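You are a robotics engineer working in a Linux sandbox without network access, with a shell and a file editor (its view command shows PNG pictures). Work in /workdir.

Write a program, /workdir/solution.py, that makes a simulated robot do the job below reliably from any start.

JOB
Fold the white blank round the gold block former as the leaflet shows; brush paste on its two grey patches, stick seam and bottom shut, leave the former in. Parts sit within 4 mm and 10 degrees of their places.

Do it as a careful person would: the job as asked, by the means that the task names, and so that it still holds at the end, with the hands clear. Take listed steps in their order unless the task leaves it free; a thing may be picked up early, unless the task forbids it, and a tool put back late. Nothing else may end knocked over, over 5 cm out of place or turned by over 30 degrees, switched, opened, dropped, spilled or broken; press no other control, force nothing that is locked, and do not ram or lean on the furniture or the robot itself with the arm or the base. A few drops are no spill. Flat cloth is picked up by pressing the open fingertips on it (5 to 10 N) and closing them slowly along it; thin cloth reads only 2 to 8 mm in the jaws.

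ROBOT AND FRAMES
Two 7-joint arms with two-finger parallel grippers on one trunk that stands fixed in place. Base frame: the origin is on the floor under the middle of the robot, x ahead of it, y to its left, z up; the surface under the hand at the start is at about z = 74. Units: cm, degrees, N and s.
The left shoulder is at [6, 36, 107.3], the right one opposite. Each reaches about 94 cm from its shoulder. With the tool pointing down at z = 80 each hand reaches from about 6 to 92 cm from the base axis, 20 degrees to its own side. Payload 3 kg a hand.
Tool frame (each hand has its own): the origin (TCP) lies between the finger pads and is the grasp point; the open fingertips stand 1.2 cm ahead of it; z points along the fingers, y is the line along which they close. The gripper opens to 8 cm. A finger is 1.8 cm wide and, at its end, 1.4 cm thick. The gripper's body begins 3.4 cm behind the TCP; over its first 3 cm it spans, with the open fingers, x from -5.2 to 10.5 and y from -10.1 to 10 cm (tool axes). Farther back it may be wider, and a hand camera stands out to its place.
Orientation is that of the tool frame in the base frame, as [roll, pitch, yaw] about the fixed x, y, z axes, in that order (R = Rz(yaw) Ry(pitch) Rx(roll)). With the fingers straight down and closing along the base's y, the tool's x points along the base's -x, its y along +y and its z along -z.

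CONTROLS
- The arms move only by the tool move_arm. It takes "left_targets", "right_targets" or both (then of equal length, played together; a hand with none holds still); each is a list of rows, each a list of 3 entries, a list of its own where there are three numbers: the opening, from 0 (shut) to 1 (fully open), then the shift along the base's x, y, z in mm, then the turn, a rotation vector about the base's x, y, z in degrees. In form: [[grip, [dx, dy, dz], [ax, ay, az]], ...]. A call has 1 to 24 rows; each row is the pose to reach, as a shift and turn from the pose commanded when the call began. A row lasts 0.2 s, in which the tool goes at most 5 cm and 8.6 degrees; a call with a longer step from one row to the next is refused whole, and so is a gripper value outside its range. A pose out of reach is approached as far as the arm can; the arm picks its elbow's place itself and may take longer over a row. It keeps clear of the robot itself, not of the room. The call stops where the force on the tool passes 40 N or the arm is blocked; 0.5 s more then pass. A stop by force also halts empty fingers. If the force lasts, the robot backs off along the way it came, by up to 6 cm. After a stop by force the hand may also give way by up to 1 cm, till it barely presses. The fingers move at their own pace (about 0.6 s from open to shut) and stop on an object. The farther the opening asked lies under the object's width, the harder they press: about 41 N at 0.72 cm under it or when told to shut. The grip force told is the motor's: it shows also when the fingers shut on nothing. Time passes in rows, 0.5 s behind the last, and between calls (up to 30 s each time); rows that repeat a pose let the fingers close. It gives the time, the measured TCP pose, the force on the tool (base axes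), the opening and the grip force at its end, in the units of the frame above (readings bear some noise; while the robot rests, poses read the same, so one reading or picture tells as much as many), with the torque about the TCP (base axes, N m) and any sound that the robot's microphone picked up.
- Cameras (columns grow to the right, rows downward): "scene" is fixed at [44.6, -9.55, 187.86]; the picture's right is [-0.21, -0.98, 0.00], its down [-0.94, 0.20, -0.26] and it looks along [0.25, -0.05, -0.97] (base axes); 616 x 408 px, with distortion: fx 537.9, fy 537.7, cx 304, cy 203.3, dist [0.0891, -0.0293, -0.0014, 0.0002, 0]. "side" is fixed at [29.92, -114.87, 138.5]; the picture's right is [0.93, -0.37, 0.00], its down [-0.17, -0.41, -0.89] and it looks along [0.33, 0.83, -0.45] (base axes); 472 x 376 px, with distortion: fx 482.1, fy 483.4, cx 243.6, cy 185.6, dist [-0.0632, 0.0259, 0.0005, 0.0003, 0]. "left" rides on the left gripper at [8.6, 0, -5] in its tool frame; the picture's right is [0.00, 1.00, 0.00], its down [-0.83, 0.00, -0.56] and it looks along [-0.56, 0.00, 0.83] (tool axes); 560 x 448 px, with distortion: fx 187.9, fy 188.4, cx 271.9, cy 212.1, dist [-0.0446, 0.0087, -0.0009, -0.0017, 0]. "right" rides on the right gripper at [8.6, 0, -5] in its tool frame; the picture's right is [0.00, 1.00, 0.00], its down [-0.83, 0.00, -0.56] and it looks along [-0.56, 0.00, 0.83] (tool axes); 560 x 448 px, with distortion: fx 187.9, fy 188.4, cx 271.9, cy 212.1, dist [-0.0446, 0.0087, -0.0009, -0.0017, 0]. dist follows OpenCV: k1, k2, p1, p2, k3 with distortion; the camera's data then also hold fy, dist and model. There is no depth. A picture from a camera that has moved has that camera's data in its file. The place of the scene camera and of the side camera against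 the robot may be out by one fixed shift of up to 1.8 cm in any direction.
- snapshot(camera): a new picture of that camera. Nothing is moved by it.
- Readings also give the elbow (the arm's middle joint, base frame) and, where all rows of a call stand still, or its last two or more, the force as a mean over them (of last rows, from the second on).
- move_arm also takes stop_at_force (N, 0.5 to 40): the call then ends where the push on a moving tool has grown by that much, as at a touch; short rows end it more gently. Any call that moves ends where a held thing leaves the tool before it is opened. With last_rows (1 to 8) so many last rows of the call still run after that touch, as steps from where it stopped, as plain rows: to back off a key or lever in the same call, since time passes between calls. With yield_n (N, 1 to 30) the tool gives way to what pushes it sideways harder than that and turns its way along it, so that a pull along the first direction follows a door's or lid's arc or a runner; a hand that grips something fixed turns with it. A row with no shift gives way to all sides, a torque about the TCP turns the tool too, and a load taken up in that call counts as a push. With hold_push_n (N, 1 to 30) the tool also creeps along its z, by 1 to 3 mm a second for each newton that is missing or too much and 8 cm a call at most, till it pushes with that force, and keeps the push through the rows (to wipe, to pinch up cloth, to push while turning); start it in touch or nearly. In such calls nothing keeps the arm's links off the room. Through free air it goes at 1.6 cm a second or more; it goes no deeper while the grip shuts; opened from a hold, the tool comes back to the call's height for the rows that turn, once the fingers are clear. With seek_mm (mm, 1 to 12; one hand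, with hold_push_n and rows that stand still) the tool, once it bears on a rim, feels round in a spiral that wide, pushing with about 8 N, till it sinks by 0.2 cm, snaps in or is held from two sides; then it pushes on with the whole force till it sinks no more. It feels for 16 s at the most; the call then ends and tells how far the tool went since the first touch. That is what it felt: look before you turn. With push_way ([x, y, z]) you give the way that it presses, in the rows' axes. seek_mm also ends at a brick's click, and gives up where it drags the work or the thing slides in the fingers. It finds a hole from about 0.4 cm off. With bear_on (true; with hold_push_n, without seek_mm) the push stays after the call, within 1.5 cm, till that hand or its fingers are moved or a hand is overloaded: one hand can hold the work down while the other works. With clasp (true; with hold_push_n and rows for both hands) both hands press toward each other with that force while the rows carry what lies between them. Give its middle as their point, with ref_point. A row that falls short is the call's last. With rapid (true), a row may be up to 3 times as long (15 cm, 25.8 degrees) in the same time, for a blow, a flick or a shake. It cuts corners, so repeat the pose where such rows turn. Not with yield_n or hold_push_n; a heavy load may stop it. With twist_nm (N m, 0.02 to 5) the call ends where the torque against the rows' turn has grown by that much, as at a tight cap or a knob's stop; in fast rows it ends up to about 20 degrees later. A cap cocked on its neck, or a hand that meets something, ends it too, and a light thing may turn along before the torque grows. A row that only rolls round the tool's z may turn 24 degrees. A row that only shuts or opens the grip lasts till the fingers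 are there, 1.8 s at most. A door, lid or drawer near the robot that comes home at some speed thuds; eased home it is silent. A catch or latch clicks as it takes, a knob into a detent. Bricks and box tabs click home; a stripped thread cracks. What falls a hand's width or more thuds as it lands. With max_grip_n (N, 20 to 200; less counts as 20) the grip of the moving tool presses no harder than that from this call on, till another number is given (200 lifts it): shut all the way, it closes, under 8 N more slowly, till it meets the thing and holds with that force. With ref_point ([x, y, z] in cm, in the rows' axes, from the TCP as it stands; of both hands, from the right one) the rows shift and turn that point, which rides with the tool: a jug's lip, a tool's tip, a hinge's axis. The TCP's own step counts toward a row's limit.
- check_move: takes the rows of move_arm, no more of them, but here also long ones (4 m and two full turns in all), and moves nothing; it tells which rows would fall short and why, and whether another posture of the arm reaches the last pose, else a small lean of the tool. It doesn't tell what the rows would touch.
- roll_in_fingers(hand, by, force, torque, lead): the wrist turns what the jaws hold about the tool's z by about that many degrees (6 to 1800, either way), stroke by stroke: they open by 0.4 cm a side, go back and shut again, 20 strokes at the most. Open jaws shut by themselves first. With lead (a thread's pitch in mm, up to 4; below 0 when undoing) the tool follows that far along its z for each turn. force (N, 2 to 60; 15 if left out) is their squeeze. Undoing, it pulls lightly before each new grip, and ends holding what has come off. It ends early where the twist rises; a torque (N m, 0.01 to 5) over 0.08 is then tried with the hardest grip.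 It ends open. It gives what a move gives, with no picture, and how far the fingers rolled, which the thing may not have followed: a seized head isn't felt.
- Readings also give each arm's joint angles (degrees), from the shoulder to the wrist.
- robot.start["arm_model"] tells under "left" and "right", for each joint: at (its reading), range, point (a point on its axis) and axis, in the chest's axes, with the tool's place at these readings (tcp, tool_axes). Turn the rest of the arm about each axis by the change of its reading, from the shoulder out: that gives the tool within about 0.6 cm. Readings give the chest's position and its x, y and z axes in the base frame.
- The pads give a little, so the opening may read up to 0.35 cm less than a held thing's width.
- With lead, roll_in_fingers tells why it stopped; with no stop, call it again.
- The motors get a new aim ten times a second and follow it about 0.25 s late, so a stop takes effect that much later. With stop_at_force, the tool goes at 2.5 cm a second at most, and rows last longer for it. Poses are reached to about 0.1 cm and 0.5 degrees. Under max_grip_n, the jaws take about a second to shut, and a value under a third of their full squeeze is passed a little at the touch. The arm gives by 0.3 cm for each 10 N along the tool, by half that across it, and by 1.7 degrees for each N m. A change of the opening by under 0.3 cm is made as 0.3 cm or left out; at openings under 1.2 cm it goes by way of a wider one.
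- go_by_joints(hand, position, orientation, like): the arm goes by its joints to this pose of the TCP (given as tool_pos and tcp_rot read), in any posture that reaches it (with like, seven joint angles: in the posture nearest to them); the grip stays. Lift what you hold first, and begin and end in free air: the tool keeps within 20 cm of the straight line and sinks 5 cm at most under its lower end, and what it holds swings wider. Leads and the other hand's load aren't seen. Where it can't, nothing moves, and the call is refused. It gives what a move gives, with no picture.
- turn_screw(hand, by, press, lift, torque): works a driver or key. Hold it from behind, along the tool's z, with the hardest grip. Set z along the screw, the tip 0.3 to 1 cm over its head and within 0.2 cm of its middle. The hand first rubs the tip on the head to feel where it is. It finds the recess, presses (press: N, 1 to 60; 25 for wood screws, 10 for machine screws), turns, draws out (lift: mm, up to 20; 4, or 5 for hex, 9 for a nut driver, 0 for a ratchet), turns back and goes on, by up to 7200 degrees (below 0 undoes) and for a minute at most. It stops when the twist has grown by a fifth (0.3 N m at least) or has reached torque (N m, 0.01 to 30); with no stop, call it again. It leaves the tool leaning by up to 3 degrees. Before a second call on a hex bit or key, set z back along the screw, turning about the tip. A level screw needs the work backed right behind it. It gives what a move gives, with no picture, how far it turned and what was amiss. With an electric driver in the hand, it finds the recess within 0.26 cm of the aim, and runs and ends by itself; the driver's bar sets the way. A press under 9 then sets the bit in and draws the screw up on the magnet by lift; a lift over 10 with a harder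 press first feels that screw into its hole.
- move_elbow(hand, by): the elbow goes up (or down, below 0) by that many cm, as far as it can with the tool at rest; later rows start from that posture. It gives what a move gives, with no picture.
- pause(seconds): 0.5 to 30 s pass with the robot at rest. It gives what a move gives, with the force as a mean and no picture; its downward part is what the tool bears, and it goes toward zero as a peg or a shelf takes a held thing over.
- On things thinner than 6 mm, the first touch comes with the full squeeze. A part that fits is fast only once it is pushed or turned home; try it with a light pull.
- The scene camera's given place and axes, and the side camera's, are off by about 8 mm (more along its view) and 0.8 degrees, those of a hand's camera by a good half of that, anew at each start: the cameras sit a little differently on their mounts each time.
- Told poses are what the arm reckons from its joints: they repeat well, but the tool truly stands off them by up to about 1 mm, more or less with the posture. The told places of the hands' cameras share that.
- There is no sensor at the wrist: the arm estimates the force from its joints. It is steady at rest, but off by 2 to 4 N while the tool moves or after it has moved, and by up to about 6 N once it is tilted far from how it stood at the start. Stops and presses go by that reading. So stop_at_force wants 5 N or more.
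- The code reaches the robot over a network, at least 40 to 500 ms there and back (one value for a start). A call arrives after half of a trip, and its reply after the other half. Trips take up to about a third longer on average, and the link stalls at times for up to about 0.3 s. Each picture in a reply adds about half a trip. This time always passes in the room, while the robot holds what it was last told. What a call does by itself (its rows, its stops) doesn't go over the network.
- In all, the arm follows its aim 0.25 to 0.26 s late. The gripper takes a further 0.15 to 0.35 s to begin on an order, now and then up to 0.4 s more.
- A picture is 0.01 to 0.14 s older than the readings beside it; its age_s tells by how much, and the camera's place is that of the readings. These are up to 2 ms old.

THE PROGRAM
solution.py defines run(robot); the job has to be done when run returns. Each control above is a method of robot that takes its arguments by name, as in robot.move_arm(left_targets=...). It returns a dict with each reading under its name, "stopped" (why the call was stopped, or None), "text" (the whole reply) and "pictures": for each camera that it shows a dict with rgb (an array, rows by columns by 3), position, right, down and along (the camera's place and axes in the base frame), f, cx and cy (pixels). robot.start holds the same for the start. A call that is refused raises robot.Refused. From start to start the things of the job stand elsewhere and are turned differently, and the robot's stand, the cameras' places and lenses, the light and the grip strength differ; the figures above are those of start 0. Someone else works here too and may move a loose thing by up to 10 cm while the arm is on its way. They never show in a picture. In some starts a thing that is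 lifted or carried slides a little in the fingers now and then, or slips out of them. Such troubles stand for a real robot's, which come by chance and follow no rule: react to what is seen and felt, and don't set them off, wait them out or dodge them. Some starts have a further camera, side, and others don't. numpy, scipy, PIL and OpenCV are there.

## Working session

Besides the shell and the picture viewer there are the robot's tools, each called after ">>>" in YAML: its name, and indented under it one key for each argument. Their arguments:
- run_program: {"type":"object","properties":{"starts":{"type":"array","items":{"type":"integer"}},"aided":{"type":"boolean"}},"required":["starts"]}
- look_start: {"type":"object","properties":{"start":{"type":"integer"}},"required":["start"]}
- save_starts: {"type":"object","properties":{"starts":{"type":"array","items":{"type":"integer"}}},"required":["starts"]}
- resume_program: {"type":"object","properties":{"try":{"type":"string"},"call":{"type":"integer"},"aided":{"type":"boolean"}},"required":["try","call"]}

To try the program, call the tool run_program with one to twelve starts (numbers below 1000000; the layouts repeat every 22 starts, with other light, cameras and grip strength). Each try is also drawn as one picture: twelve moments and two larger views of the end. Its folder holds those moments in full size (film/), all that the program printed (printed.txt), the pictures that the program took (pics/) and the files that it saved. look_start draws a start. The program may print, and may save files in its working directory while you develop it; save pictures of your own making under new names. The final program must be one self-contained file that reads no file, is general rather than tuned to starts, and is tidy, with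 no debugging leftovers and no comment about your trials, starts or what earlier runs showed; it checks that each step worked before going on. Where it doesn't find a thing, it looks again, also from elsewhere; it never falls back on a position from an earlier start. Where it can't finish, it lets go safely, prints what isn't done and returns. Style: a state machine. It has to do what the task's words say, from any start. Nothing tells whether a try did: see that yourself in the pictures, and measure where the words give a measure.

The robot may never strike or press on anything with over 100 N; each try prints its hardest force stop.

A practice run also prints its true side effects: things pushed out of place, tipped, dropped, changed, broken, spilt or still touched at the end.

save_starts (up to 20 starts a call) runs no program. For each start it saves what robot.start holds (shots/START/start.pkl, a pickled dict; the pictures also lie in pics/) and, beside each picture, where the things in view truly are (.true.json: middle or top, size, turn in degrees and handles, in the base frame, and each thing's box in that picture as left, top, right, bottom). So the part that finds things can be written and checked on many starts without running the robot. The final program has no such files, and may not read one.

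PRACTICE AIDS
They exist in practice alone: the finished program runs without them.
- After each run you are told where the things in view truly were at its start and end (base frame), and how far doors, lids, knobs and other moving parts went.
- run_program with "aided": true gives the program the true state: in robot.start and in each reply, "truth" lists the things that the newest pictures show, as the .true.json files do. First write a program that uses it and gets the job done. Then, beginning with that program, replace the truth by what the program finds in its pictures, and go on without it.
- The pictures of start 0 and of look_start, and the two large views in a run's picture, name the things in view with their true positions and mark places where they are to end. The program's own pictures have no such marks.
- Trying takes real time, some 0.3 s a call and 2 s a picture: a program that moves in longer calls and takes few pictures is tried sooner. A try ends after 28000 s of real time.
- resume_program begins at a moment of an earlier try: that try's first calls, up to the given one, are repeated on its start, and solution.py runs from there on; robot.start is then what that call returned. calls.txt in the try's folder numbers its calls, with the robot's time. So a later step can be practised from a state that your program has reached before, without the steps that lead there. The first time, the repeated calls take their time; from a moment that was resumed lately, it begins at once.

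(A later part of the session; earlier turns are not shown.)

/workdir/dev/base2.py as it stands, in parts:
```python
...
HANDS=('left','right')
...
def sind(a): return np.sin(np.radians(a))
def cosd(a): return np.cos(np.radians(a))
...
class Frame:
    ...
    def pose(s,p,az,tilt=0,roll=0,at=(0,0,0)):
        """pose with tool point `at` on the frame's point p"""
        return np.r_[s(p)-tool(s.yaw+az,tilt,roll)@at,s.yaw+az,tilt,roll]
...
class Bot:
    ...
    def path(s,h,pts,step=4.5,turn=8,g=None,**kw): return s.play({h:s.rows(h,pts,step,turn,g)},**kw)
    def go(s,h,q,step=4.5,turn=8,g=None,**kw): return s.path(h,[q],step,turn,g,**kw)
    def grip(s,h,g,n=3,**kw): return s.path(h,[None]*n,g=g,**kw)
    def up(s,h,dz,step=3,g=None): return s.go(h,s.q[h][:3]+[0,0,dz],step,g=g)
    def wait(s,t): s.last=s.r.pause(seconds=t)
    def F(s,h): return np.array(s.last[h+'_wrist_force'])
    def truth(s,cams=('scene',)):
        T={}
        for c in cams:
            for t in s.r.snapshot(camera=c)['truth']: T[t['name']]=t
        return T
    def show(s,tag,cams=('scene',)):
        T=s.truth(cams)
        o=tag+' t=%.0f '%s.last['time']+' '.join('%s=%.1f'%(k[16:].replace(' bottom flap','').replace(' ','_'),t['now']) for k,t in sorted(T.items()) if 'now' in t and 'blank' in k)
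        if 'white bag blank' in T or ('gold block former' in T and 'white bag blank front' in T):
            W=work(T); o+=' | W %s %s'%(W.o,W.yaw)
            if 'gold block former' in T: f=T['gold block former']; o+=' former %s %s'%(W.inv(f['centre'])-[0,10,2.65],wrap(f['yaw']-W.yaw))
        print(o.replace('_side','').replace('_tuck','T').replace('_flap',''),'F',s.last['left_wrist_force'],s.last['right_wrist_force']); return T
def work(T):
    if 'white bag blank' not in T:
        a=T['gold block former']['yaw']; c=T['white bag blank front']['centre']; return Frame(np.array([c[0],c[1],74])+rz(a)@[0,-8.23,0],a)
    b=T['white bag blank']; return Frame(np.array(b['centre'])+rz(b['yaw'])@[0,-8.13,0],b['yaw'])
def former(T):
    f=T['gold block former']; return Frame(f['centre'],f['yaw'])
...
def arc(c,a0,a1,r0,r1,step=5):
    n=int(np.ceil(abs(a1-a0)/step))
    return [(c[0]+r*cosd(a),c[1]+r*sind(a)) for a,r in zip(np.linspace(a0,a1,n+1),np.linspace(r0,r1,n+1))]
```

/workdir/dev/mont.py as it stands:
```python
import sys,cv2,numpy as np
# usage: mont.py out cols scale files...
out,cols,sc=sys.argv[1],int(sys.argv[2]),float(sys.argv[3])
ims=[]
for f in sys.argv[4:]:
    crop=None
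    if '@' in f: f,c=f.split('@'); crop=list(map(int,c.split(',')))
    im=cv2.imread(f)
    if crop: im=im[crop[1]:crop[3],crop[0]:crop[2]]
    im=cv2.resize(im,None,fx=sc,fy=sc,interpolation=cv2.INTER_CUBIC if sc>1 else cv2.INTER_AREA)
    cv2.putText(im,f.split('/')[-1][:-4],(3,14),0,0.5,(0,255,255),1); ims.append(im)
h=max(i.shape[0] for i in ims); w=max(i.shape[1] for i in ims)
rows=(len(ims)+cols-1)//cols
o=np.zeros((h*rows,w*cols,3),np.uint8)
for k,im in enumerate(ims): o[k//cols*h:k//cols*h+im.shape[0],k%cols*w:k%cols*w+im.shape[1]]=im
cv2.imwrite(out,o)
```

>>> resume_program:
  try: "017_start6"
  call: 110
  aided: true

```text
start 6: the program ran to its end; ended at 246 s after 36 calls; force stops 0; side effects: bag blank front is still touched; picture: runs/020_start6/film.png
truly, at the start (base frame, cm): white bag blank middle [67.8, -21.5, 74.0], turned -91.0 degrees; gold block former middle [62.0, 8.7, 76.6], turned -32.0 degrees; white bag blank inner bottom flap middle [57.7, -36.7, 76.0], turned to 21.5 degrees (shut 90.0, open 0.0); white bag blank right tuck middle [58.4, -29.0, 74.8], turned to 24.0 degrees (shut 90.0, open 0.0); white bag blank outer bottom flap middle [57.9, -21.3, 74.9], turned to 25.5 degrees (shut 90.0, open 0.0); paste pot brush middle [64.0, -46.7, 80.8], turned -66.0 degrees; white bag blank left tuck middle [58.7, -13.7, 75.2], turned to 24.0 degrees (shut 90.0, open 0.0); white bag blank right side middle [67.7, -29.4, 74.2], turned to 3.6 degrees (shut 90.0, open 0.0); white bag blank front middle [67.5, -37.0, 75.4], turned to 8.1 degrees (shut 90.0, open 0.0); white bag blank seam flap middle [68.5, -10.0, 75.9], turned to 22.0 degrees (shut 90.0, open 0.0); paste pot middle [64.0, -46.7, 77.1], turned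 -66.0 degrees; white bag blank left side middle [68.1, -13.9, 74.6], turned to 11.0 degrees (shut 90.0, open 0.0); blue banded bundle middle [74.5, 31.2, 75.1], turned -90.0 degrees; press board middle [60.8, 39.2, 74.8], turned -90.0 degrees; wing nut middle [84.6, 28.9, 76.0], turned 0.0 degrees; red banded bundle middle [74.5, 39.2, 75.1], turned -90.0 degrees
truly, at the end (base frame, cm): gold block former middle [60.4, 1.7, 76.7], turned -92.0 degrees; white bag blank seam flap middle [58.8, 5.3, 79.5], turned to 90.6 degrees (shut 90.0, open 0.0); white bag blank front middle [58.2, 1.5, 79.7], turned to 92.2 degrees (shut 90.0, open 0.0); white bag blank left side middle [58.5, 6.7, 76.8], turned to 90.0 degrees (shut 90.0, open 0.0); white bag blank inner bottom flap middle [48.5, 1.9, 78.9], turned to 23.7 degrees (shut 90.0, open 0.0); white bag blank right side middle [58.1, -3.4, 76.9], turned to 88.0 degrees (shut 90.0, open 0.0); white bag blank right tuck middle [49.0, -2.1, 76.8], turned to 42.2 degrees (shut 90.0, open 0.0); white bag blank outer bottom flap middle [48.3, 2.1, 74.8], turned to 23.0 degrees (shut 90.0, open 0.0); white bag blank left tuck middle [49.3, 6.0, 76.8], turned to 41.4 degrees (shut 90.0, open 0.0); blue banded bundle middle [74.5, 31.2, 75.1], turned -90.0 degrees; wing nut middle [84.6, 28.9, 76.0], turned 0.0 degrees; press board middle [60.8, 39.2, 74.8], turned -90.0 degrees; red banded bundle middle [74.5, 39.2, 75.1], turned -90.0 degrees; wing nut middle [84.6, 35.9, 76.0], turned 0.0 degrees; leaflet middle [94.5, -19.8, 87.3], turned -103.0 degrees; parts rail middle [84.6, 38.7, 75.2], turned -90.0 degrees
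truly, parts that move: white bag blank inner bottom flap turns from 90 (shut) to 0 (open) degrees: 21.5 at the start, 21.5 to 36.5 on the way, 23.7 at the end; white bag blank right tuck turns from 90 (shut) to 0 (open) degrees: 24 at the start, 24 to 73.9 on the way, 42.2 at the end; white bag blank outer bottom flap turns from 90 (shut) to 0 (open) degrees: 25.5 at the start, 23 to 25.5 on the way, 23 at the end; white bag blank left tuck turns from 90 (shut) to 0 (open) degrees: 24 at the start, 24 to 72.6 on the way, 41.4 at the end; white bag blank right side turns from 90 (shut) to 0 (open) degrees: 3.6 at the start, 3.6 to 91.2 on the way, 88 at the end; white bag blank front turns from 90 (shut) to 0 (open) degrees: 8.1 at the start, 8.1 to 92.2 on the way, 92.2 at the end; white bag blank seam flap turns from 90 (shut) to 0 (open) degrees: 22 at the start, 22 to 93.8 on the way, 90.6 at the end; white bag blank left side turns from 90 (shut) to 0 (open) degrees: 11 at the start, 11 to 90 on the way, 90 at the end
tuck t=192 front=92.2 inner=21.5 left=90.0 leftT=72.6 outer=23.0 right=88.0 rightT=24.0 seam=90.6 | W [48.49  1.97 74.  ] -94.0 former [-0.35  0.41  0.05] 0.0 F [-2.1, 2.9, -1.4] [3.7, -1.5, 3.7]
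free t=196 front=90.5 inner=21.5 left=88.2 leftT=41.4 outer=23.0 right=89.7 rightT=24.0 seam=92.3 | W [48.39  2.17 74.  ] -94.0 former [-0.15  0.42  0.05] 0.0 F [3.3, 1.4, -2.4] [2.6, 0.4, 3.9]
tuck t=219 front=90.5 inner=21.5 left=88.2 leftT=41.4 outer=23.0 right=89.7 rightT=73.9 seam=92.3 | W [48.58  1.79 74.  ] -92.0 former [-0.08  0.43  0.05] 0.0 F [5.5, 1.3, 3.6] [-4.2, -1.2, -0.6]
free t=223 front=91.8 inner=21.5 left=89.5 leftT=41.4 outer=23.0 right=88.5 rightT=42.2 seam=91.1 | W [48.48  1.69 74.  ] -92.0 former [-0.18  0.43  0.05] 0.0 F [3.6, -0.3, 3.7] [0.9, 0.5, -1.0]
inner t=227 front=92.1 inner=29.1 left=89.8 leftT=41.4 outer=23.0 right=88.2 rightT=42.2 seam=90.7 | W [48.48  1.69 74.  ] -92.0 former [-0.18  0.43  0.05] 0.0 F [3.5, 0.3, 4.2] [1.3, 0.7, -0.6]
inner t=229 front=91.9 inner=34.0 left=89.6 leftT=41.5 outer=23.0 right=88.4 rightT=42.4 seam=91.0 | W [48.48  1.69 74.  ] -92.0 former [-0.28  0.42  0.05] 0.0 F [4.3, 0.5, 3.5] [-4.4, 0.0, 4.1]
inner t=231 front=91.8 inner=34.2 left=89.5 leftT=42.0 outer=23.0 right=88.4 rightT=42.7 seam=91.0 | W [48.88  1.79 74.  ] -92.0 former [-0.18  0.43  0.05] 0.0 F [5.5, 0.4, 2.7] [-9.0, -1.0, 10.5]
inner t=233 front=91.8 inner=34.5 left=89.5 leftT=42.8 outer=23.0 right=88.5 rightT=43.4 seam=91.0 | W [49.88  1.79 74.  ] -92.0 former [-0.28  0.42  0.05] 0.0 F [6.1, 0.2, 2.3] [-11.8, -0.6, 13.9]
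free t=246 front=92.2 inner=23.7 left=90.0 leftT=41.4 outer=23.0 right=88.0 rightT=42.2 seam=90.6 | W [49.98  1.79 74.  ] -92.0 former [-0.28  0.42  0.05] 0.0 F [3.9, -0.3, 3.7] [0.1, 0.6, -1.5]
```

```bash
cd /workdir; cat dev/base2.py > solution.py; cat >> solution.py <<'E'
def run(robot):
    b=Bot(robot); W=work(b.truth(HANDS)); l,r=HANDS
    def P(h,x,y,z,t=45,at=U,edge=False,a=0):
        s=1 if h==l else -1
        return W.pose((x,y,z),a if h==l else 180-a,t,at=np.array(at)+[0,-1.4*s*edge,0])
    b.grip(l,0)
    for h,o,s in ((l,r,-1),(r,l,1)):
        k=dict(edge=1,a=35)
        b.go(h,P(h,14*s,6,12)); b.go(h,P(h,10*s,-1.8,8,55,**k))
        b.go(o,P(o,-3*s,12,9,at=L)); b.go(o,P(o,-3*s,12,5.3,at=L),step=.7)
        b.go(h,P(h,6*s,-1.8,3.4,55,**k),step=1.5)
        b.path(h,[P(h,s*(5-2.3*sind(a)),.26-2.3*cosd(a),3.4,55,**k) for a in np.linspace(20,80,8)],step=.5); b.show('80',(h,))
        b.go(h,P(h,2.7*s,.35,3.4,55,**k),step=.3)
        b.wait(15); b.show('tuck',(h,))
        b.path(h,[P(h,3.5*s,-1.5,3.4,55,**k),P(h,7*s,-2,3.4,55,**k),P(h,12*s,-2,10,edge=1)],step=1); b.show('free',(h,))
        if h==l: b.go(o,P(o,8,12,10))
    h=r
    b.go(h,P(h,0,-2.5,8,at=L,**k))
    for a0,a1 in ((5,40),(40,50),(50,65),(65,91)):
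        b.path(h,[P(h,0,.13-2.5*cosd(a),5.66-2.5*sind(a),at=L,**k) for a in np.linspace(a0,a1,5)],step=.5); b.show('inner',(h,))
    b.wait(15)
    b.path(h,[P(h,0,-2.5,4.5,at=L,**k),P(h,0,-4,7,at=L,**k)],step=1); b.show('free',(h,))
E
```

```text
(no output)
```

>>> resume_program:
  try: "017_start6"
  call: 110
  aided: true

```text
start 6: the program ran to its end; ended at 266 s after 40 calls; force stops 0; side effects: bag blank front is still touched; picture: runs/021_start6/film.png
truly, at the start (base frame, cm): white bag blank middle [67.8, -21.5, 74.0], turned -91.0 degrees; gold block former middle [62.0, 8.7, 76.6], turned -32.0 degrees; white bag blank inner bottom flap middle [57.7, -36.7, 76.0], turned to 21.5 degrees (shut 90.0, open 0.0); white bag blank right tuck middle [58.4, -29.0, 74.8], turned to 24.0 degrees (shut 90.0, open 0.0); white bag blank outer bottom flap middle [57.9, -21.3, 74.9], turned to 25.5 degrees (shut 90.0, open 0.0); paste pot brush middle [64.0, -46.7, 80.8], turned -66.0 degrees; white bag blank left tuck middle [58.7, -13.7, 75.2], turned to 24.0 degrees (shut 90.0, open 0.0); white bag blank right side middle [67.7, -29.4, 74.2], turned to 3.6 degrees (shut 90.0, open 0.0); white bag blank front middle [67.5, -37.0, 75.4], turned to 8.1 degrees (shut 90.0, open 0.0); white bag blank seam flap middle [68.5, -10.0, 75.9], turned to 22.0 degrees (shut 90.0, open 0.0); paste pot middle [64.0, -46.7, 77.1], turned -66.0 degrees; white bag blank left side middle [68.1, -13.9, 74.6], turned to 11.0 degrees (shut 90.0, open 0.0); blue banded bundle middle [74.5, 31.2, 75.1], turned -90.0 degrees; press board middle [60.8, 39.2, 74.8], turned -90.0 degrees; wing nut middle [84.6, 28.9, 76.0], turned 0.0 degrees; red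 banded bundle middle [74.5, 39.2, 75.1], turned -90.0 degrees
truly, at the end (base frame, cm): gold block former middle [60.1, 1.5, 76.7], turned -90.0 degrees; white bag blank seam flap middle [58.3, 5.2, 79.5], turned to 90.7 degrees (shut 90.0, open 0.0); white bag blank front middle [57.9, 1.3, 79.7], turned to 92.1 degrees (shut 90.0, open 0.0); white bag blank left side middle [58.0, 6.5, 76.8], turned to 89.8 degrees (shut 90.0, open 0.0); white bag blank inner bottom flap middle [48.2, 1.4, 78.9], turned to 23.7 degrees (shut 90.0, open 0.0); white bag blank left tuck middle [48.9, 5.6, 76.8], turned to 42.3 degrees (shut 90.0, open 0.0); white bag blank outer bottom flap middle [48.0, 1.6, 74.8], turned to 22.7 degrees (shut 90.0, open 0.0); white bag blank right side middle [57.9, -3.6, 76.9], turned to 88.2 degrees (shut 90.0, open 0.0); white bag blank right tuck middle [48.8, -2.5, 76.8], turned to 41.1 degrees (shut 90.0, open 0.0); blue banded bundle middle [74.5, 31.2, 75.1], turned -90.0 degrees; wing nut middle [84.6, 28.9, 76.0], turned 0.0 degrees; press board middle [60.8, 39.2, 74.8], turned -90.0 degrees; red banded bundle middle [74.5, 39.2, 75.1], turned -90.0 degrees; wing nut middle [84.6, 35.9, 76.0], turned 0.0 degrees; leaflet middle [94.5, -19.8, 87.3], turned -103.0 degrees; parts rail middle [84.6, 38.7, 75.2], turned -90.0 degrees
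truly, parts that move: white bag blank inner bottom flap turns from 90 (shut) to 0 (open) degrees: 21.5 at the start, 19.8 to 38.2 on the way, 23.7 at the end; white bag blank right tuck turns from 90 (shut) to 0 (open) degrees: 24 at the start, 24 to 71.9 on the way, 41.1 at the end; white bag blank outer bottom flap turns from 90 (shut) to 0 (open) degrees: 25.5 at the start, 19.8 to 25.5 on the way, 22.7 at the end; white bag blank left tuck turns from 90 (shut) to 0 (open) degrees: 24 at the start, 24 to 73.7 on the way, 42.3 at the end; white bag blank right side turns from 90 (shut) to 0 (open) degrees: 3.6 at the start, 3.6 to 91.4 on the way, 88.2 at the end; white bag blank front turns from 90 (shut) to 0 (open) degrees: 8.1 at the start, 8.1 to 92.7 on the way, 92.1 at the end; white bag blank seam flap turns from 90 (shut) to 0 (open) degrees: 22 at the start, 22 to 93.9 on the way, 90.7 at the end; white bag blank left side turns from 90 (shut) to 0 (open) degrees: 11 at the start, 11 to 90.4 on the way, 89.8 at the end
80 t=182 front=91.0 inner=25.8 left=88.7 leftT=66.1 outer=23.0 right=89.3 rightT=24.0 seam=91.9 | W [48.28  1.79 74.  ] -92.0 former [-0.17  0.33  0.15] 0.0 F [-3.4, 2.9, -3.6] [3.5, -1.4, 6.6]
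tuck t=198 front=92.0 inner=33.2 left=89.8 leftT=73.7 outer=21.2 right=88.2 rightT=24.0 seam=90.8 | W [48.38  1.69 74.  ] -92.0 former [-0.27  0.32  0.25] 0.0 F [-4.1, 4.3, -6.1] [6.4, -1.7, 7.8]
free t=203 front=89.8 inner=20.8 left=87.4 leftT=42.3 outer=22.6 right=90.5 rightT=24.0 seam=93.1 | W [48.18  1.99 74.  ] -92.0 former [0.02 0.43 0.05] 0.0 F [2.2, 1.6, -0.5] [3.3, 0.8, 5.8]
80 t=215 front=90.0 inner=29.9 left=87.7 leftT=42.3 outer=21.4 right=90.3 rightT=67.8 seam=92.8 | W [48.28  1.69 74.  ] -92.0 former [-0.07  0.33  0.25] 0.0 F [6.8, 2.7, 6.8] [-5.3, -2.3, -3.1]
tuck t=232 front=89.5 inner=32.8 left=87.1 leftT=42.6 outer=19.9 right=90.8 rightT=71.9 seam=93.4 | W [48.48  1.79 74.  ] -92.0 former [0.03 0.33 0.25] 0.0 F [8.7, 2.4, 6.7] [-5.7, -2.1, -3.7]
free t=236 front=91.6 inner=19.8 left=89.3 leftT=42.3 outer=22.7 right=88.7 rightT=41.1 seam=91.3 | W [48.27  1.34 74.  ] -91.0 former [-0.24  0.43  0.05] 0.0 F [5.6, 0.2, 5.1] [-0.7, 1.3, -1.6]
inner t=242 front=91.4 inner=33.9 left=89.1 leftT=42.3 outer=22.7 right=88.9 rightT=41.4 seam=91.4 | W [48.27  1.44 74.  ] -91.0 former [-0.14  0.33  0.05] 0.0 F [5.0, 1.3, 5.6] [-0.8, 0.5, 2.4]
inner t=243 front=91.4 inner=34.1 left=89.1 leftT=42.4 outer=22.7 right=88.9 rightT=41.7 seam=91.4 | W [48.27  1.44 74.  ] -91.0 former [-0.14  0.33  0.05] 0.0 F [5.2, 1.0, 5.5] [-6.0, 1.1, 7.3]
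inner t=245 front=91.4 inner=34.3 left=89.1 leftT=42.9 outer=22.7 right=88.9 rightT=42.2 seam=91.5 | W [48.37  1.44 74.  ] -91.0 former [-0.14  0.43  0.05] 0.0 F [8.0, 0.9, 3.8] [-12.9, -0.9, 13.2]
inner t=247 front=91.3 inner=34.7 left=89.1 leftT=43.7 outer=22.7 right=88.9 rightT=42.9 seam=91.5 | W [49.57  1.54 74.  ] -91.0 former [-0.14  0.33  0.05] 0.0 F [8.3, 1.4, 3.4] [-12.9, -0.5, 15.3]
free t=266 front=92.1 inner=23.7 left=89.8 leftT=42.3 outer=22.7 right=88.2 rightT=41.1 seam=90.7 | W [49.67  1.3  74.  ] -90.0 former [-0.2   0.43  0.05] 0.0 F [5.8, 0.8, 5.2] [2.2, -0.4, 0.3]
```

```bash
cd /workdir; ls runs/021_start6/pics/*.png runs/020_start6/pics/*.png | xargs -n1 basename | tr '\n' ' '; A=($(ls runs/020_start6/pics/*.png | grep -v 000_)); B=($(ls runs/021_start6/pics/*.png| grep -v 000_)); python3 dev/mont.py pics/m.png 3 2.2 ${A[2]}@130,150,430,400 ${A[4]}@130,150,430,400 ${A[7]}@130,150,430,400 ${B[2]}@130,150,430,400 ${B[3]}@130,150,430,400 ${B[6]}@130,150,430,400
```

```text
139_right.png 140_left.png 141_right.png 152_left.png 154_left.png 165_right.png 167_right.png 170_right.png 172_right.png 175_right.png 177_right.png 181_right.png 139_right.png 140_left.png 141_right.png 150_left.png 154_left.png 156_left.png 165_right.png 169_right.png 171_right.png 174_right.png 176_right.png 179_right.png 181_right.png 185_right.png 
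```

View /workdir/pics/m.png

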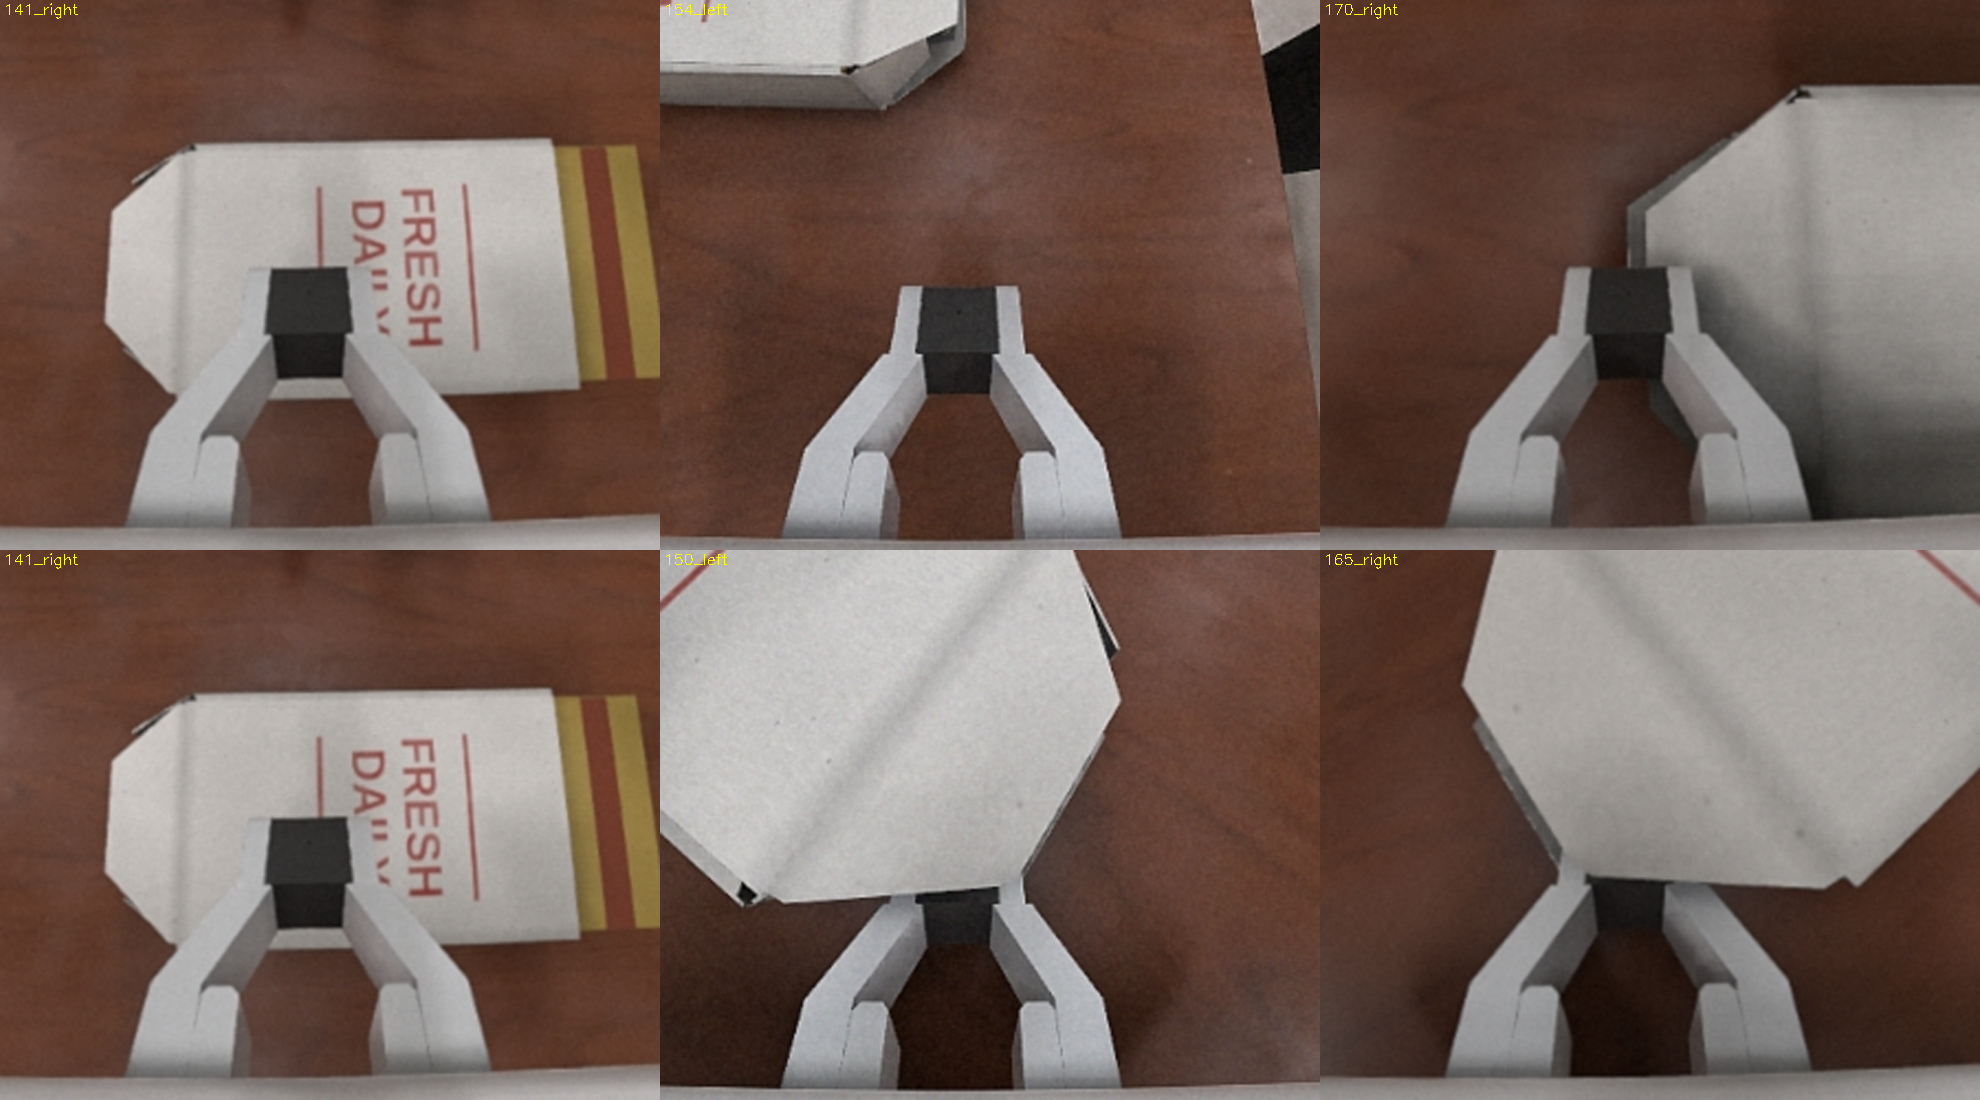

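```bash
cd /workdir; cat dev/base2.py > solution.py; cat >> solution.py <<'E'
def run(robot):
    b=Bot(robot); W=work(b.truth(HANDS)); l,r=HANDS
    def P(h,x,y,z,t=45,at=U,edge=0,a=0):
        s=1 if h==l else -1
        return W.pose((x,y,z),a if h==l else 180-a,t,at=np.array(at)+[0,-s*edge,0])
    for h,o,s in ((l,r,-1),(r,l,1)):
        k=dict(edge=5.35,a=24)
        b.go(h,P(h,14*s,6,12),g=8); b.go(h,P(h,10*s,-1.8,8,55,**k))
        b.go(o,P(o,-3*s,12,9,at=L),g=0); b.go(o,P(o,-3*s,12,5.3,at=L),step=.7)
        b.go(h,P(h,6*s,-1.8,3.1,55,**k),step=1.5)
        b.path(h,[P(h,s*(5-2.2*sind(a)),.26-2.2*cosd(a),3.1,55,**k) for a in np.linspace(20,80,8)],step=.5); b.show('80',(h,))
        b.go(h,P(h,2.8*s,.35,3.1,55,**k),step=.3)
        b.wait(15); b.show('tuck',(h,))
        b.path(h,[P(h,3.8*s,-1.3,3.1,55,**k),P(h,7*s,-2,3.1,55,**k),P(h,12*s,-2,10,**k)],step=1); b.show('free',(h,))
        if h==l: b.go(o,P(o,8,12,10))
    h=r; k=dict(edge=5.35,a=24)
    b.go(h,P(h,0,-2.5,8,at=L,**k))
    for a0,a1 in ((5,40),(40,50),(50,65),(65,91)):
        b.path(h,[P(h,0,.13-2.5*cosd(a),5.66-2.5*sind(a),at=L,**k) for a in np.linspace(a0,a1,5)],step=.5); b.show('inner',(h,))
    b.wait(15)
    b.path(h,[P(h,0,-2.5,4.5,at=L,**k),P(h,0,-4,7,at=L,**k)],step=1); b.show('free',(h,))
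E
```

```text
(no output)
```

>>> resume_program:
  try: "017_start6"
  call: 110
  aided: true

```text
start 6: the program ran to its end; ended at 264 s after 39 calls; force stops 0; side effects: bag blank front is still touched; picture: runs/022_start6/film.png
truly, at the start (base frame, cm): white bag blank middle [67.8, -21.5, 74.0], turned -91.0 degrees; gold block former middle [62.0, 8.7, 76.6], turned -32.0 degrees; white bag blank inner bottom flap middle [57.7, -36.7, 76.0], turned to 21.5 degrees (shut 90.0, open 0.0); white bag blank right tuck middle [58.4, -29.0, 74.8], turned to 24.0 degrees (shut 90.0, open 0.0); white bag blank outer bottom flap middle [57.9, -21.3, 74.9], turned to 25.5 degrees (shut 90.0, open 0.0); paste pot brush middle [64.0, -46.7, 80.8], turned -66.0 degrees; white bag blank left tuck middle [58.7, -13.7, 75.2], turned to 24.0 degrees (shut 90.0, open 0.0); white bag blank right side middle [67.7, -29.4, 74.2], turned to 3.6 degrees (shut 90.0, open 0.0); white bag blank front middle [67.5, -37.0, 75.4], turned to 8.1 degrees (shut 90.0, open 0.0); white bag blank seam flap middle [68.5, -10.0, 75.9], turned to 22.0 degrees (shut 90.0, open 0.0); paste pot middle [64.0, -46.7, 77.1], turned -66.0 degrees; white bag blank left side middle [68.1, -13.9, 74.6], turned to 11.0 degrees (shut 90.0, open 0.0); blue banded bundle middle [74.5, 31.2, 75.1], turned -90.0 degrees; press board middle [60.8, 39.2, 74.8], turned -90.0 degrees; wing nut middle [84.6, 28.9, 76.0], turned 0.0 degrees; red banded bundle middle [74.5, 39.2, 75.1], turned -90.0 degrees
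truly, at the end (base frame, cm): gold block former middle [58.6, 1.5, 76.7], turned -91.0 degrees; white bag blank seam flap middle [56.9, 5.2, 79.5], turned to 90.5 degrees (shut 90.0, open 0.0); white bag blank front middle [56.4, 1.3, 79.7], turned to 92.3 degrees (shut 90.0, open 0.0); white bag blank left side middle [56.6, 6.6, 76.8], turned to 90.1 degrees (shut 90.0, open 0.0); white bag blank inner bottom flap middle [47.1, 1.6, 78.4], turned to 46.8 degrees (shut 90.0, open 0.0); white bag blank right side middle [56.4, -3.5, 76.9], turned to 87.9 degrees (shut 90.0, open 0.0); white bag blank left tuck middle [47.8, 5.5, 76.8], turned to 61.0 degrees (shut 90.0, open 0.0); white bag blank outer bottom flap middle [46.5, 1.8, 74.8], turned to 23.0 degrees (shut 90.0, open 0.0); white bag blank right tuck middle [47.7, -2.0, 76.8], turned to 62.7 degrees (shut 90.0, open 0.0); blue banded bundle middle [74.5, 31.2, 75.1], turned -90.0 degrees; wing nut middle [84.6, 28.9, 76.0], turned 0.0 degrees; press board middle [60.8, 39.2, 74.8], turned -90.0 degrees; red banded bundle middle [74.5, 39.2, 75.1], turned -90.0 degrees; wing nut middle [84.6, 35.9, 76.0], turned 0.0 degrees; leaflet middle [94.5, -19.8, 87.3], turned -103.0 degrees; parts rail middle [84.6, 38.7, 75.2], turned -90.0 degrees
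truly, parts that move: white bag blank inner bottom flap turns from 90 (shut) to 0 (open) degrees: 21.5 at the start, 21.5 to 91.6 on the way, 46.8 at the end; white bag blank right tuck turns from 90 (shut) to 0 (open) degrees: 24 at the start, 24 to 91.7 on the way, 62.7 at the end; white bag blank outer bottom flap turns from 90 (shut) to 0 (open) degrees: 25.5 at the start, 23 to 25.5 on the way, 23 at the end; white bag blank left tuck turns from 90 (shut) to 0 (open) degrees: 24 at the start, 24 to 91.5 on the way, 61 at the end; white bag blank right side turns from 90 (shut) to 0 (open) degrees: 3.6 at the start, 3.6 to 91.4 on the way, 87.9 at the end; white bag blank front turns from 90 (shut) to 0 (open) degrees: 8.1 at the start, 8.1 to 92.8 on the way, 92.3 at the end; white bag blank seam flap turns from 90 (shut) to 0 (open) degrees: 22 at the start, 22 to 93.9 on the way, 90.5 at the end; white bag blank left side turns from 90 (shut) to 0 (open) degrees: 11 at the start, 11 to 90.6 on the way, 90.1 at the end
80 t=180 front=89.5 inner=21.5 left=87.1 leftT=81.8 outer=23.0 right=90.8 rightT=24.0 seam=93.4 | W [47.98  1.99 74.  ] -92.0 former [0.02 0.43 0.05] 0.0 F [2.5, 1.4, -2.6] [-1.4, 0.5, 8.2]
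tuck t=197 front=89.4 inner=21.5 left=87.0 leftT=91.2 outer=23.0 right=90.9 rightT=24.0 seam=93.5 | W [47.98  1.99 74.  ] -92.0 former [0.02 0.43 0.05] 0.0 F [1.2, 1.1, -1.7] [-0.3, 0.9, 7.9]
free t=201 front=88.9 inner=21.5 left=86.6 leftT=53.2 outer=23.0 right=91.4 rightT=24.0 seam=93.9 | W [47.98  1.99 74.  ] -92.0 former [0.02 0.43 0.05] 0.0 F [3.4, 2.1, -1.4] [-0.2, 0.9, 8.1]
80 t=215 front=92.8 inner=21.5 left=90.5 leftT=53.2 outer=23.0 right=87.5 rightT=82.9 seam=90.0 | W [47.98  1.59 74.  ] -92.0 former [-0.28  0.42  0.05] 0.0 F [1.1, 1.3, 7.0] [0.6, 0.1, -0.2]
tuck t=232 front=92.7 inner=21.5 left=90.5 leftT=53.2 outer=23.0 right=87.5 rightT=91.5 seam=90.1 | W [47.98  1.59 74.  ] -92.0 former [-0.28  0.52  0.05] 0.0 F [3.1, 1.0, 6.3] [0.7, 0.2, -0.7]
free t=236 front=92.7 inner=21.5 left=90.5 leftT=53.2 outer=23.0 right=87.5 rightT=53.4 seam=90.1 | W [47.98  1.59 74.  ] -92.0 former [-0.28  0.52  0.05] 0.0 F [3.5, 1.2, 5.7] [0.3, 0.6, -1.1]
inner t=240 front=92.7 inner=38.9 left=90.5 leftT=53.2 outer=23.0 right=87.5 rightT=53.3 seam=90.0 | W [47.98  1.59 74.  ] -92.0 former [-0.28  0.52  0.05] 0.0 F [3.0, 0.0, 5.4] [-0.1, 1.0, -0.5]
inner t=242 front=91.9 inner=40.3 left=89.7 leftT=53.3 outer=23.0 right=88.3 rightT=54.3 seam=90.9 | W [47.98  1.69 74.  ] -92.0 former [-0.18  0.53  0.05] 0.0 F [3.0, 1.2, 5.5] [-4.4, 1.0, 3.5]
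inner t=244 front=92.3 inner=63.3 left=90.0 leftT=74.6 outer=23.0 right=88.0 rightT=75.4 seam=90.5 | W [48.17  1.74 74.  ] -91.0 former [0.06 0.43 0.05] 0.0 F [5.0, -0.3, 6.5] [0.4, 1.1, 0.5]
inner t=246 front=92.1 inner=91.6 left=89.8 leftT=91.4 outer=23.0 right=88.2 rightT=91.6 seam=90.7 | W [48.17  1.74 74.  ] -91.0 former [0.06 0.43 0.05] 0.0 F [6.4, -0.1, 5.2] [-6.8, -0.3, 0.3]
free t=263 front=92.3 inner=46.8 left=90.1 leftT=61.0 outer=23.0 right=87.9 rightT=62.7 seam=90.5 | W [48.17  1.44 74.  ] -91.0 former [-0.24  0.43  0.05] 0.0 F [4.8, 0.4, 5.2] [1.2, 0.2, -0.4]
```

```bash
cd /workdir; cat > dev/steps2.py <<'E'
l,r=HANDS
def place(b,T,gap,site=(48,2)):
    W=work(T); F=former(T); h='right'; y=10.3+gap
    b.go('left',[45,45,100])
    b.go(h,F.pose((0,0,12),-90),g=3.6)
    b.go(h,F(0,0,2.0),step=2); b.grip(h,0); b.up(h,8)
    b.go(h,W.pose((0,y,12),-90))
    b.go(h,W(0,y,5.5),step=2); b.go(h,W(0,y,4.5),step=.3)
    G=Frame([*site,74],-90)
    b.go(h,G.pose((0,y,4.5),-90),step=1.5,turn=5)
    W=work(b.show('dragged',(h,)))
    b.up(h,.6); b.go(h,W.pose((0,y,5.1),-90)); b.go(h,W(0,y,4.65),step=.3)
    b.grip(h,3.6); b.up(h,16)
    return work(b.show('placed',(h,)))
def paste(b,W,pot):
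    h=r
    b.go(h,pot.pose((0,12,20),95,-15),g=4); b.go(h,pot(0,0,20),step=2)
    b.go(h,pot(0,0,10),step=2); b.grip(h,0); b.go(h,pot(0,0,18),step=1.5); b.go(h,pot(0,12,18))
    b.go(h,W.pose((19.0,2.6,16),260,-15)); b.go(h,W(19,2.6,8.8+2.6),step=2); b.go(h,W(19,2.6,8.8+1.9),step=.4)
    b.go(h,W(19,14.6,8.8+1.9),step=.6); b.up(h,7.5)
    b.go(h,pot.pose((0,12,18),95,-15)); b.go(h,pot(0,0,18),step=2); b.go(h,pot(0,0,10),step=1.5); b.grip(h,0); b.go(h,pot(0,0,18),step=1.5); b.go(h,pot(0,12,18))
    b.go(h,W.pose((-1.2,-2.7,18),260,-15)); b.go(h,W(-1.2,-2.7,8.8+2),step=2); b.go(h,W(-1.2,-2.7,8.8+1.1),step=.3)
    b.go(h,W(1.2,-2.7,8.8+1.1),step=.3); b.up(h,8.3)
    b.go(h,pot.pose((0,12,18),95,-15)); b.go(h,pot(0,0,18),step=2); b.go(h,pot(0,0,10.05),step=1.5); b.grip(h,4); b.up(h,12); b.go(h,pot(0,12,22))
    b.go(h,W.pose((14,8,12),180,45),g=8)
    return work(b.show('pasted',(r,)))
def tube(b,W):
    PL=lambda x,z,t=45,at=U,y=9:W.pose((x,y,z),0,t,at=at)
    PR=lambda x,z,t=45,at=U,y=8:W.pose((x,y,z),180,t,at=at)
    b.go(l,PL(-16,10),g=8); b.go(l,PL(-15,1.6),step=2)
    b.go(r,PR(7,6,y=4.5),g=0); b.go(r,PR(5.05,3.5,y=4.5),step=1)
    b.go(l,PL(-12.2,1.6),step=1)
    b.path(l,[PL(*p) for p in arc((-5,0),165,86,7.36,7.36)],step=1)
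    b.path(l,[PL(-3.6,7.2,at=U),PL(-3.9,5.9,at=L),PL(-3.5,5.5,at=L),PL(-3.5,5.25,at=L)],step=.4)
    b.wait(12); W=work(b.show('flap',(l,r)))
    b.path(l,[PL(-4.5,7,at=L),PL(-8,7.5,at=L),PL(-12,6),PL(-11,3.2)],step=1)
    b.path(l,[PL(*p,t=t,y=10.5) for p,t in zip(arc((-5,0),140,88,4.9,4.5),np.linspace(45,65,12))],step=1)
    b.go(r,PR(9,8,y=5.5)); b.go(r,PR(23,8,y=5.5)); b.go(r,PR(22.5,1.5,y=5.5),step=2); b.go(r,PR(19.8,1.5,y=5.5),step=.7)
    P=lambda pts,**k:[PR(*p,y=5.5,**k) for p in pts]
    b.path(r,P(arc((5,0),5.8,30,14.85,14.5,3)+arc((5,0),30,55,14.5,13.2,4)+arc((5,0),55,110,13.2,12.9,4)),step=1.2)
    b.path(r,P(arc((5,5.7),135,160,6.3,7.4,4)+arc((5,5.7),160,182,7.4,8.3,2.5),at=L),step=1); b.wait(10); b.show('seam',(l,r))
    b.go(l,PL(-14,7,60),step=1); b.go(r,PR(-3.3,7.5,at=L,y=5.5),step=.5); b.go(r,PR(3,13,at=L,y=8))
    return work(b.show('tube',(l,r)))
E
cat dev/base2.py dev/steps2.py > solution.py; cat >> solution.py <<'E'
def run(robot):
    b=Bot(robot); T={t['name']:t for t in robot.start['truth']}
    pot=Frame(T['paste pot']['centre'][:2]+[74],0)
    W=place(b,T,2.5); W=paste(b,W,pot); W=tube(b,W)
    def P(h,x,y,z,t=45,at=U,edge=0,a=0):
        s=1 if h==l else -1
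        return W.pose((x,y,z),a if h==l else 180-a,t,at=np.array(at)+[0,-s*edge,0])
    for h,o,s in ((l,r,-1),(r,l,1)):
        k=dict(edge=5.35,a=42)
        b.go(h,P(h,14*s,6,12),g=8); b.go(h,P(h,10*s,-1.8,8,55,**k))
        b.go(o,P(o,-3*s,12,9,at=L),g=0); b.go(o,P(o,-3*s,12,5.3,at=L),step=.7)
        b.go(h,P(h,6*s,-1.8,3.1,55,**k),step=1.5)
        for a0,a1 in ((20,90),(90,105),(105,120)):
            b.path(h,[P(h,s*(5-1.7*sind(a)),.26-1.7*cosd(a),3.1,55,**k) for a in np.linspace(a0,a1,6)],step=.5); b.show('%d'%a1,(h,))
        b.wait(15)
        b.path(h,[P(h,3.8*s,-.5,3.1,55,**k),P(h,7*s,-2.5,3.1,55,**k),P(h,12*s,-2,10,**k)],step=1); b.show('free',(h,))
        if h==l: b.go(o,P(o,8,12,10))
E
```

```text
(no output)
```

>>> run_program:
  starts: [6]
  aided: true

```text
start 6: the program ran to its end; ended at 213 s after 102 calls; force stops 0; side effects: bag blank front is still touched; picture: runs/023_start6/film.png
truly, at the start (base frame, cm): white bag blank middle [67.8, -21.5, 74.0], turned -91.0 degrees; gold block former middle [62.0, 8.7, 76.6], turned -32.0 degrees; white bag blank inner bottom flap middle [57.7, -36.7, 76.0], turned to 21.5 degrees (shut 90.0, open 0.0); white bag blank right tuck middle [58.4, -29.0, 74.8], turned to 24.0 degrees (shut 90.0, open 0.0); white bag blank outer bottom flap middle [57.9, -21.3, 74.9], turned to 25.5 degrees (shut 90.0, open 0.0); paste pot brush middle [64.0, -46.7, 80.8], turned -66.0 degrees; white bag blank left tuck middle [58.7, -13.7, 75.2], turned to 24.0 degrees (shut 90.0, open 0.0); white bag blank right side middle [67.7, -29.4, 74.2], turned to 3.6 degrees (shut 90.0, open 0.0); white bag blank front middle [67.5, -37.0, 75.4], turned to 8.1 degrees (shut 90.0, open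 0.0); white bag blank seam flap middle [68.5, -10.0, 75.9], turned to 22.0 degrees (shut 90.0, open 0.0); paste pot middle [64.0, -46.7, 77.1], turned -66.0 degrees; white bag blank left side middle [68.1, -13.9, 74.6], turned to 11.0 degrees (shut 90.0, open 0.0); blue banded bundle middle [74.5, 31.2, 75.1], turned -90.0 degrees; press board middle [60.8, 39.2, 74.8], turned -90.0 degrees; wing nut middle [84.6, 28.9, 76.0], turned 0.0 degrees; red banded bundle middle [74.5, 39.2, 75.1], turned -90.0 degrees
truly, at the end (base frame, cm): white bag blank middle [57.5, 0.2, 74.0], turned -86.0 degrees; gold block former middle [61.7, 0.4, 76.7], turned -86.0 degrees; white bag blank seam flap middle [57.7, 3.7, 79.5], turned to 88.5 degrees (shut 90.0, open 0.0); white bag blank left side middle [57.3, 5.1, 76.8], turned to 91.3 degrees (shut 90.0, open 0.0); white bag blank front middle [57.6, 0.1, 79.7], turned to 91.1 degrees (shut 90.0, open 0.0); white bag blank inner bottom flap middle [47.9, -0.5, 79.0], turned to 22.2 degrees (shut 90.0, open 0.0); white bag blank right tuck middle [48.6, -4.8, 76.8], turned to 24.0 degrees (shut 90.0, open 0.0); white bag blank outer bottom flap middle [47.7, -0.5, 74.8], turned to 22.8 degrees (shut 90.0, open 0.0); white bag blank right side middle [58.0, -4.8, 76.9], turned to 89.2 degrees (shut 90.0, open 0.0); white bag blank left tuck middle [48.0, 3.9, 76.8], turned to 24.1 degrees (shut 90.0, open 0.0); blue banded bundle middle [74.5, 31.2, 75.1], turned -90.0 degrees; wing nut middle [84.6, 28.9, 76.0], turned 0.0 degrees; press board middle [60.8, 39.2, 74.8], turned -90.0 degrees; red banded bundle middle [74.5, 39.2, 75.1], turned -90.0 degrees; wing nut middle [84.6, 35.9, 76.0], turned 0.0 degrees; leaflet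 middle [94.5, -19.8, 87.3], turned -103.0 degrees
truly, parts that move: white bag blank inner bottom flap turns from 90 (shut) to 0 (open) degrees: 21.5 at the start, 21.5 to 22.2 on the way, 22.2 at the end; white bag blank right tuck turns from 90 (shut) to 0 (open) degrees: 24 at the start, 24 to 24 on the way, 24 at the end; white bag blank outer bottom flap turns from 90 (shut) to 0 (open) degrees: 25.5 at the start, 19.6 to 25.5 on the way, 22.8 at the end; white bag blank left tuck turns from 90 (shut) to 0 (open) degrees: 24 at the start, 24 to 24.1 on the way, 24.1 at the end; white bag blank right side turns from 90 (shut) to 0 (open) degrees: 3.6 at the start, 2.1 to 91.3 on the way, 89.2 at the end; white bag blank front turns from 90 (shut) to 0 (open) degrees: 8.1 at the start, 8.1 to 91.1 on the way, 91.1 at the end; white bag blank seam flap turns from 90 (shut) to 0 (open) degrees: 22 at the start, 22 to 91.6 on the way, 88.5 at the end; white bag blank left side turns from 90 (shut) to 0 (open) degrees: 11 at the start, 11 to 91.3 on the way, 91.3 at the end
arm can: row 3 (row 3: joint 5 at its end (1 is at the shoulder); short by 0.6 cm and 1.0 degrees)']
120 t=164 front=89.0 inner=21.5 left=89.2 leftT=24.0 outer=22.8 right=91.2 rightT=24.0 seam=90.6 | W [47.97  1.4  74.  ] -90.0 former [0.   2.93 0.05] 0.0 F [2.2, 1.0, -1.3] [0.9, 1.6, 8.7]
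  off left [ 1.59 -6.18 -5.5   0.    9.4  -1.6 ]
  TEXT ['left hand out of reach, approached as far as the arm can: row 2 (row 2: joint 5 at its end (1 is at the shoulder); short by 1.0 cm and 1.0 degrees)']
free t=181 front=89.0 inner=21.5 left=89.2 leftT=24.0 outer=22.8 right=91.2 rightT=24.0 seam=90.6 | W [47.97  1.4  74.  ] -90.0 former [0.   2.93 0.05] 0.0 F [2.2, -0.4, -1.1] [0.8, 1.4, 8.3]
  off right [ 0.05 -3.94  5.09  0.3  -0.2   0.1 ]
  TEXT ['right hand out of reach, approached as far as the arm can: row 1 (row 1: joint 5 at its end (1 is at the shoulder); short by 1.4 cm and 0.0 degrees)']
  off right [-1.87 -6.26  4.84  0.3  -0.3   0.  ]
  TEXT ['right hand out of reach, approached as far as the arm can: row 2 (row 2: joint 5 at its end (1 is at the shoulder); short by 0.5 cm and 0.0 degrees)']
90 t=194 front=91.1 inner=22.2 left=91.3 leftT=24.1 outer=22.8 right=89.2 rightT=24.0 seam=88.5 | W [49.29 -0.37 74.  ] -86.0 former [0.09 2.33 0.05] 0.0 F [1.0, 2.6, 8.1] [0.4, 0.7, -0.3]
  off right [-2.2  -5.82  4.64  0.3  -0.3   0.  ]
  TEXT ['right hand out of reach, approached as far as the arm can: row 2 (row 2: joint 5 at its end (1 is at the shoulder); short by 0.5 cm and 0.0 degrees)']
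105 t=195 front=91.1 inner=22.2 left=91.3 leftT=24.1 outer=22.8 right=89.2 rightT=24.0 seam=88.5 | W [49.29 -0.37 74.  ] -86.0 former [0.09 2.33 0.05] 0.0 F [1.3, 2.5, 8.1] [0.2, 0.2, 0.3]
  off right [-2.44 -5.19  4.39  0.2  -0.2   0.1 ]
  TEXT ['right hand out of reach, approached as far as the arm can: row 2 (row 2: joint 5 at its end (1 is at the shoulder); short by 0.5 cm and 0.0 degrees)']
120 t=196 front=91.1 inner=22.2 left=91.3 leftT=24.1 outer=22.8 right=89.2 rightT=24.0 seam=88.5 | W [49.29 -0.37 74.  ] -86.0 former [0.09 2.33 0.05] 0.0 F [1.4, 2.4, 8.2] [0.4, -0.5, 0.5]
  off right [ 0.84  3.52 -3.01  0.4   9.3   0.5 ]
  TEXT ['right hand out of reach, approached as far as the arm can: row 1 (row 1: joint 5 at its end (1 is at the shoulder); short by 0.6 cm and 0.0 degrees)']
free t=213 front=91.1 inner=22.2 left=91.3 leftT=24.1 outer=22.8 right=89.2 rightT=24.0 seam=88.5 | W [49.39 -0.37 74.  ] -86.0 former [0.09 2.33 0.05] 0.0 F [3.1, 1.6, 7.0] [0.6, -0.4, 0.1]
```

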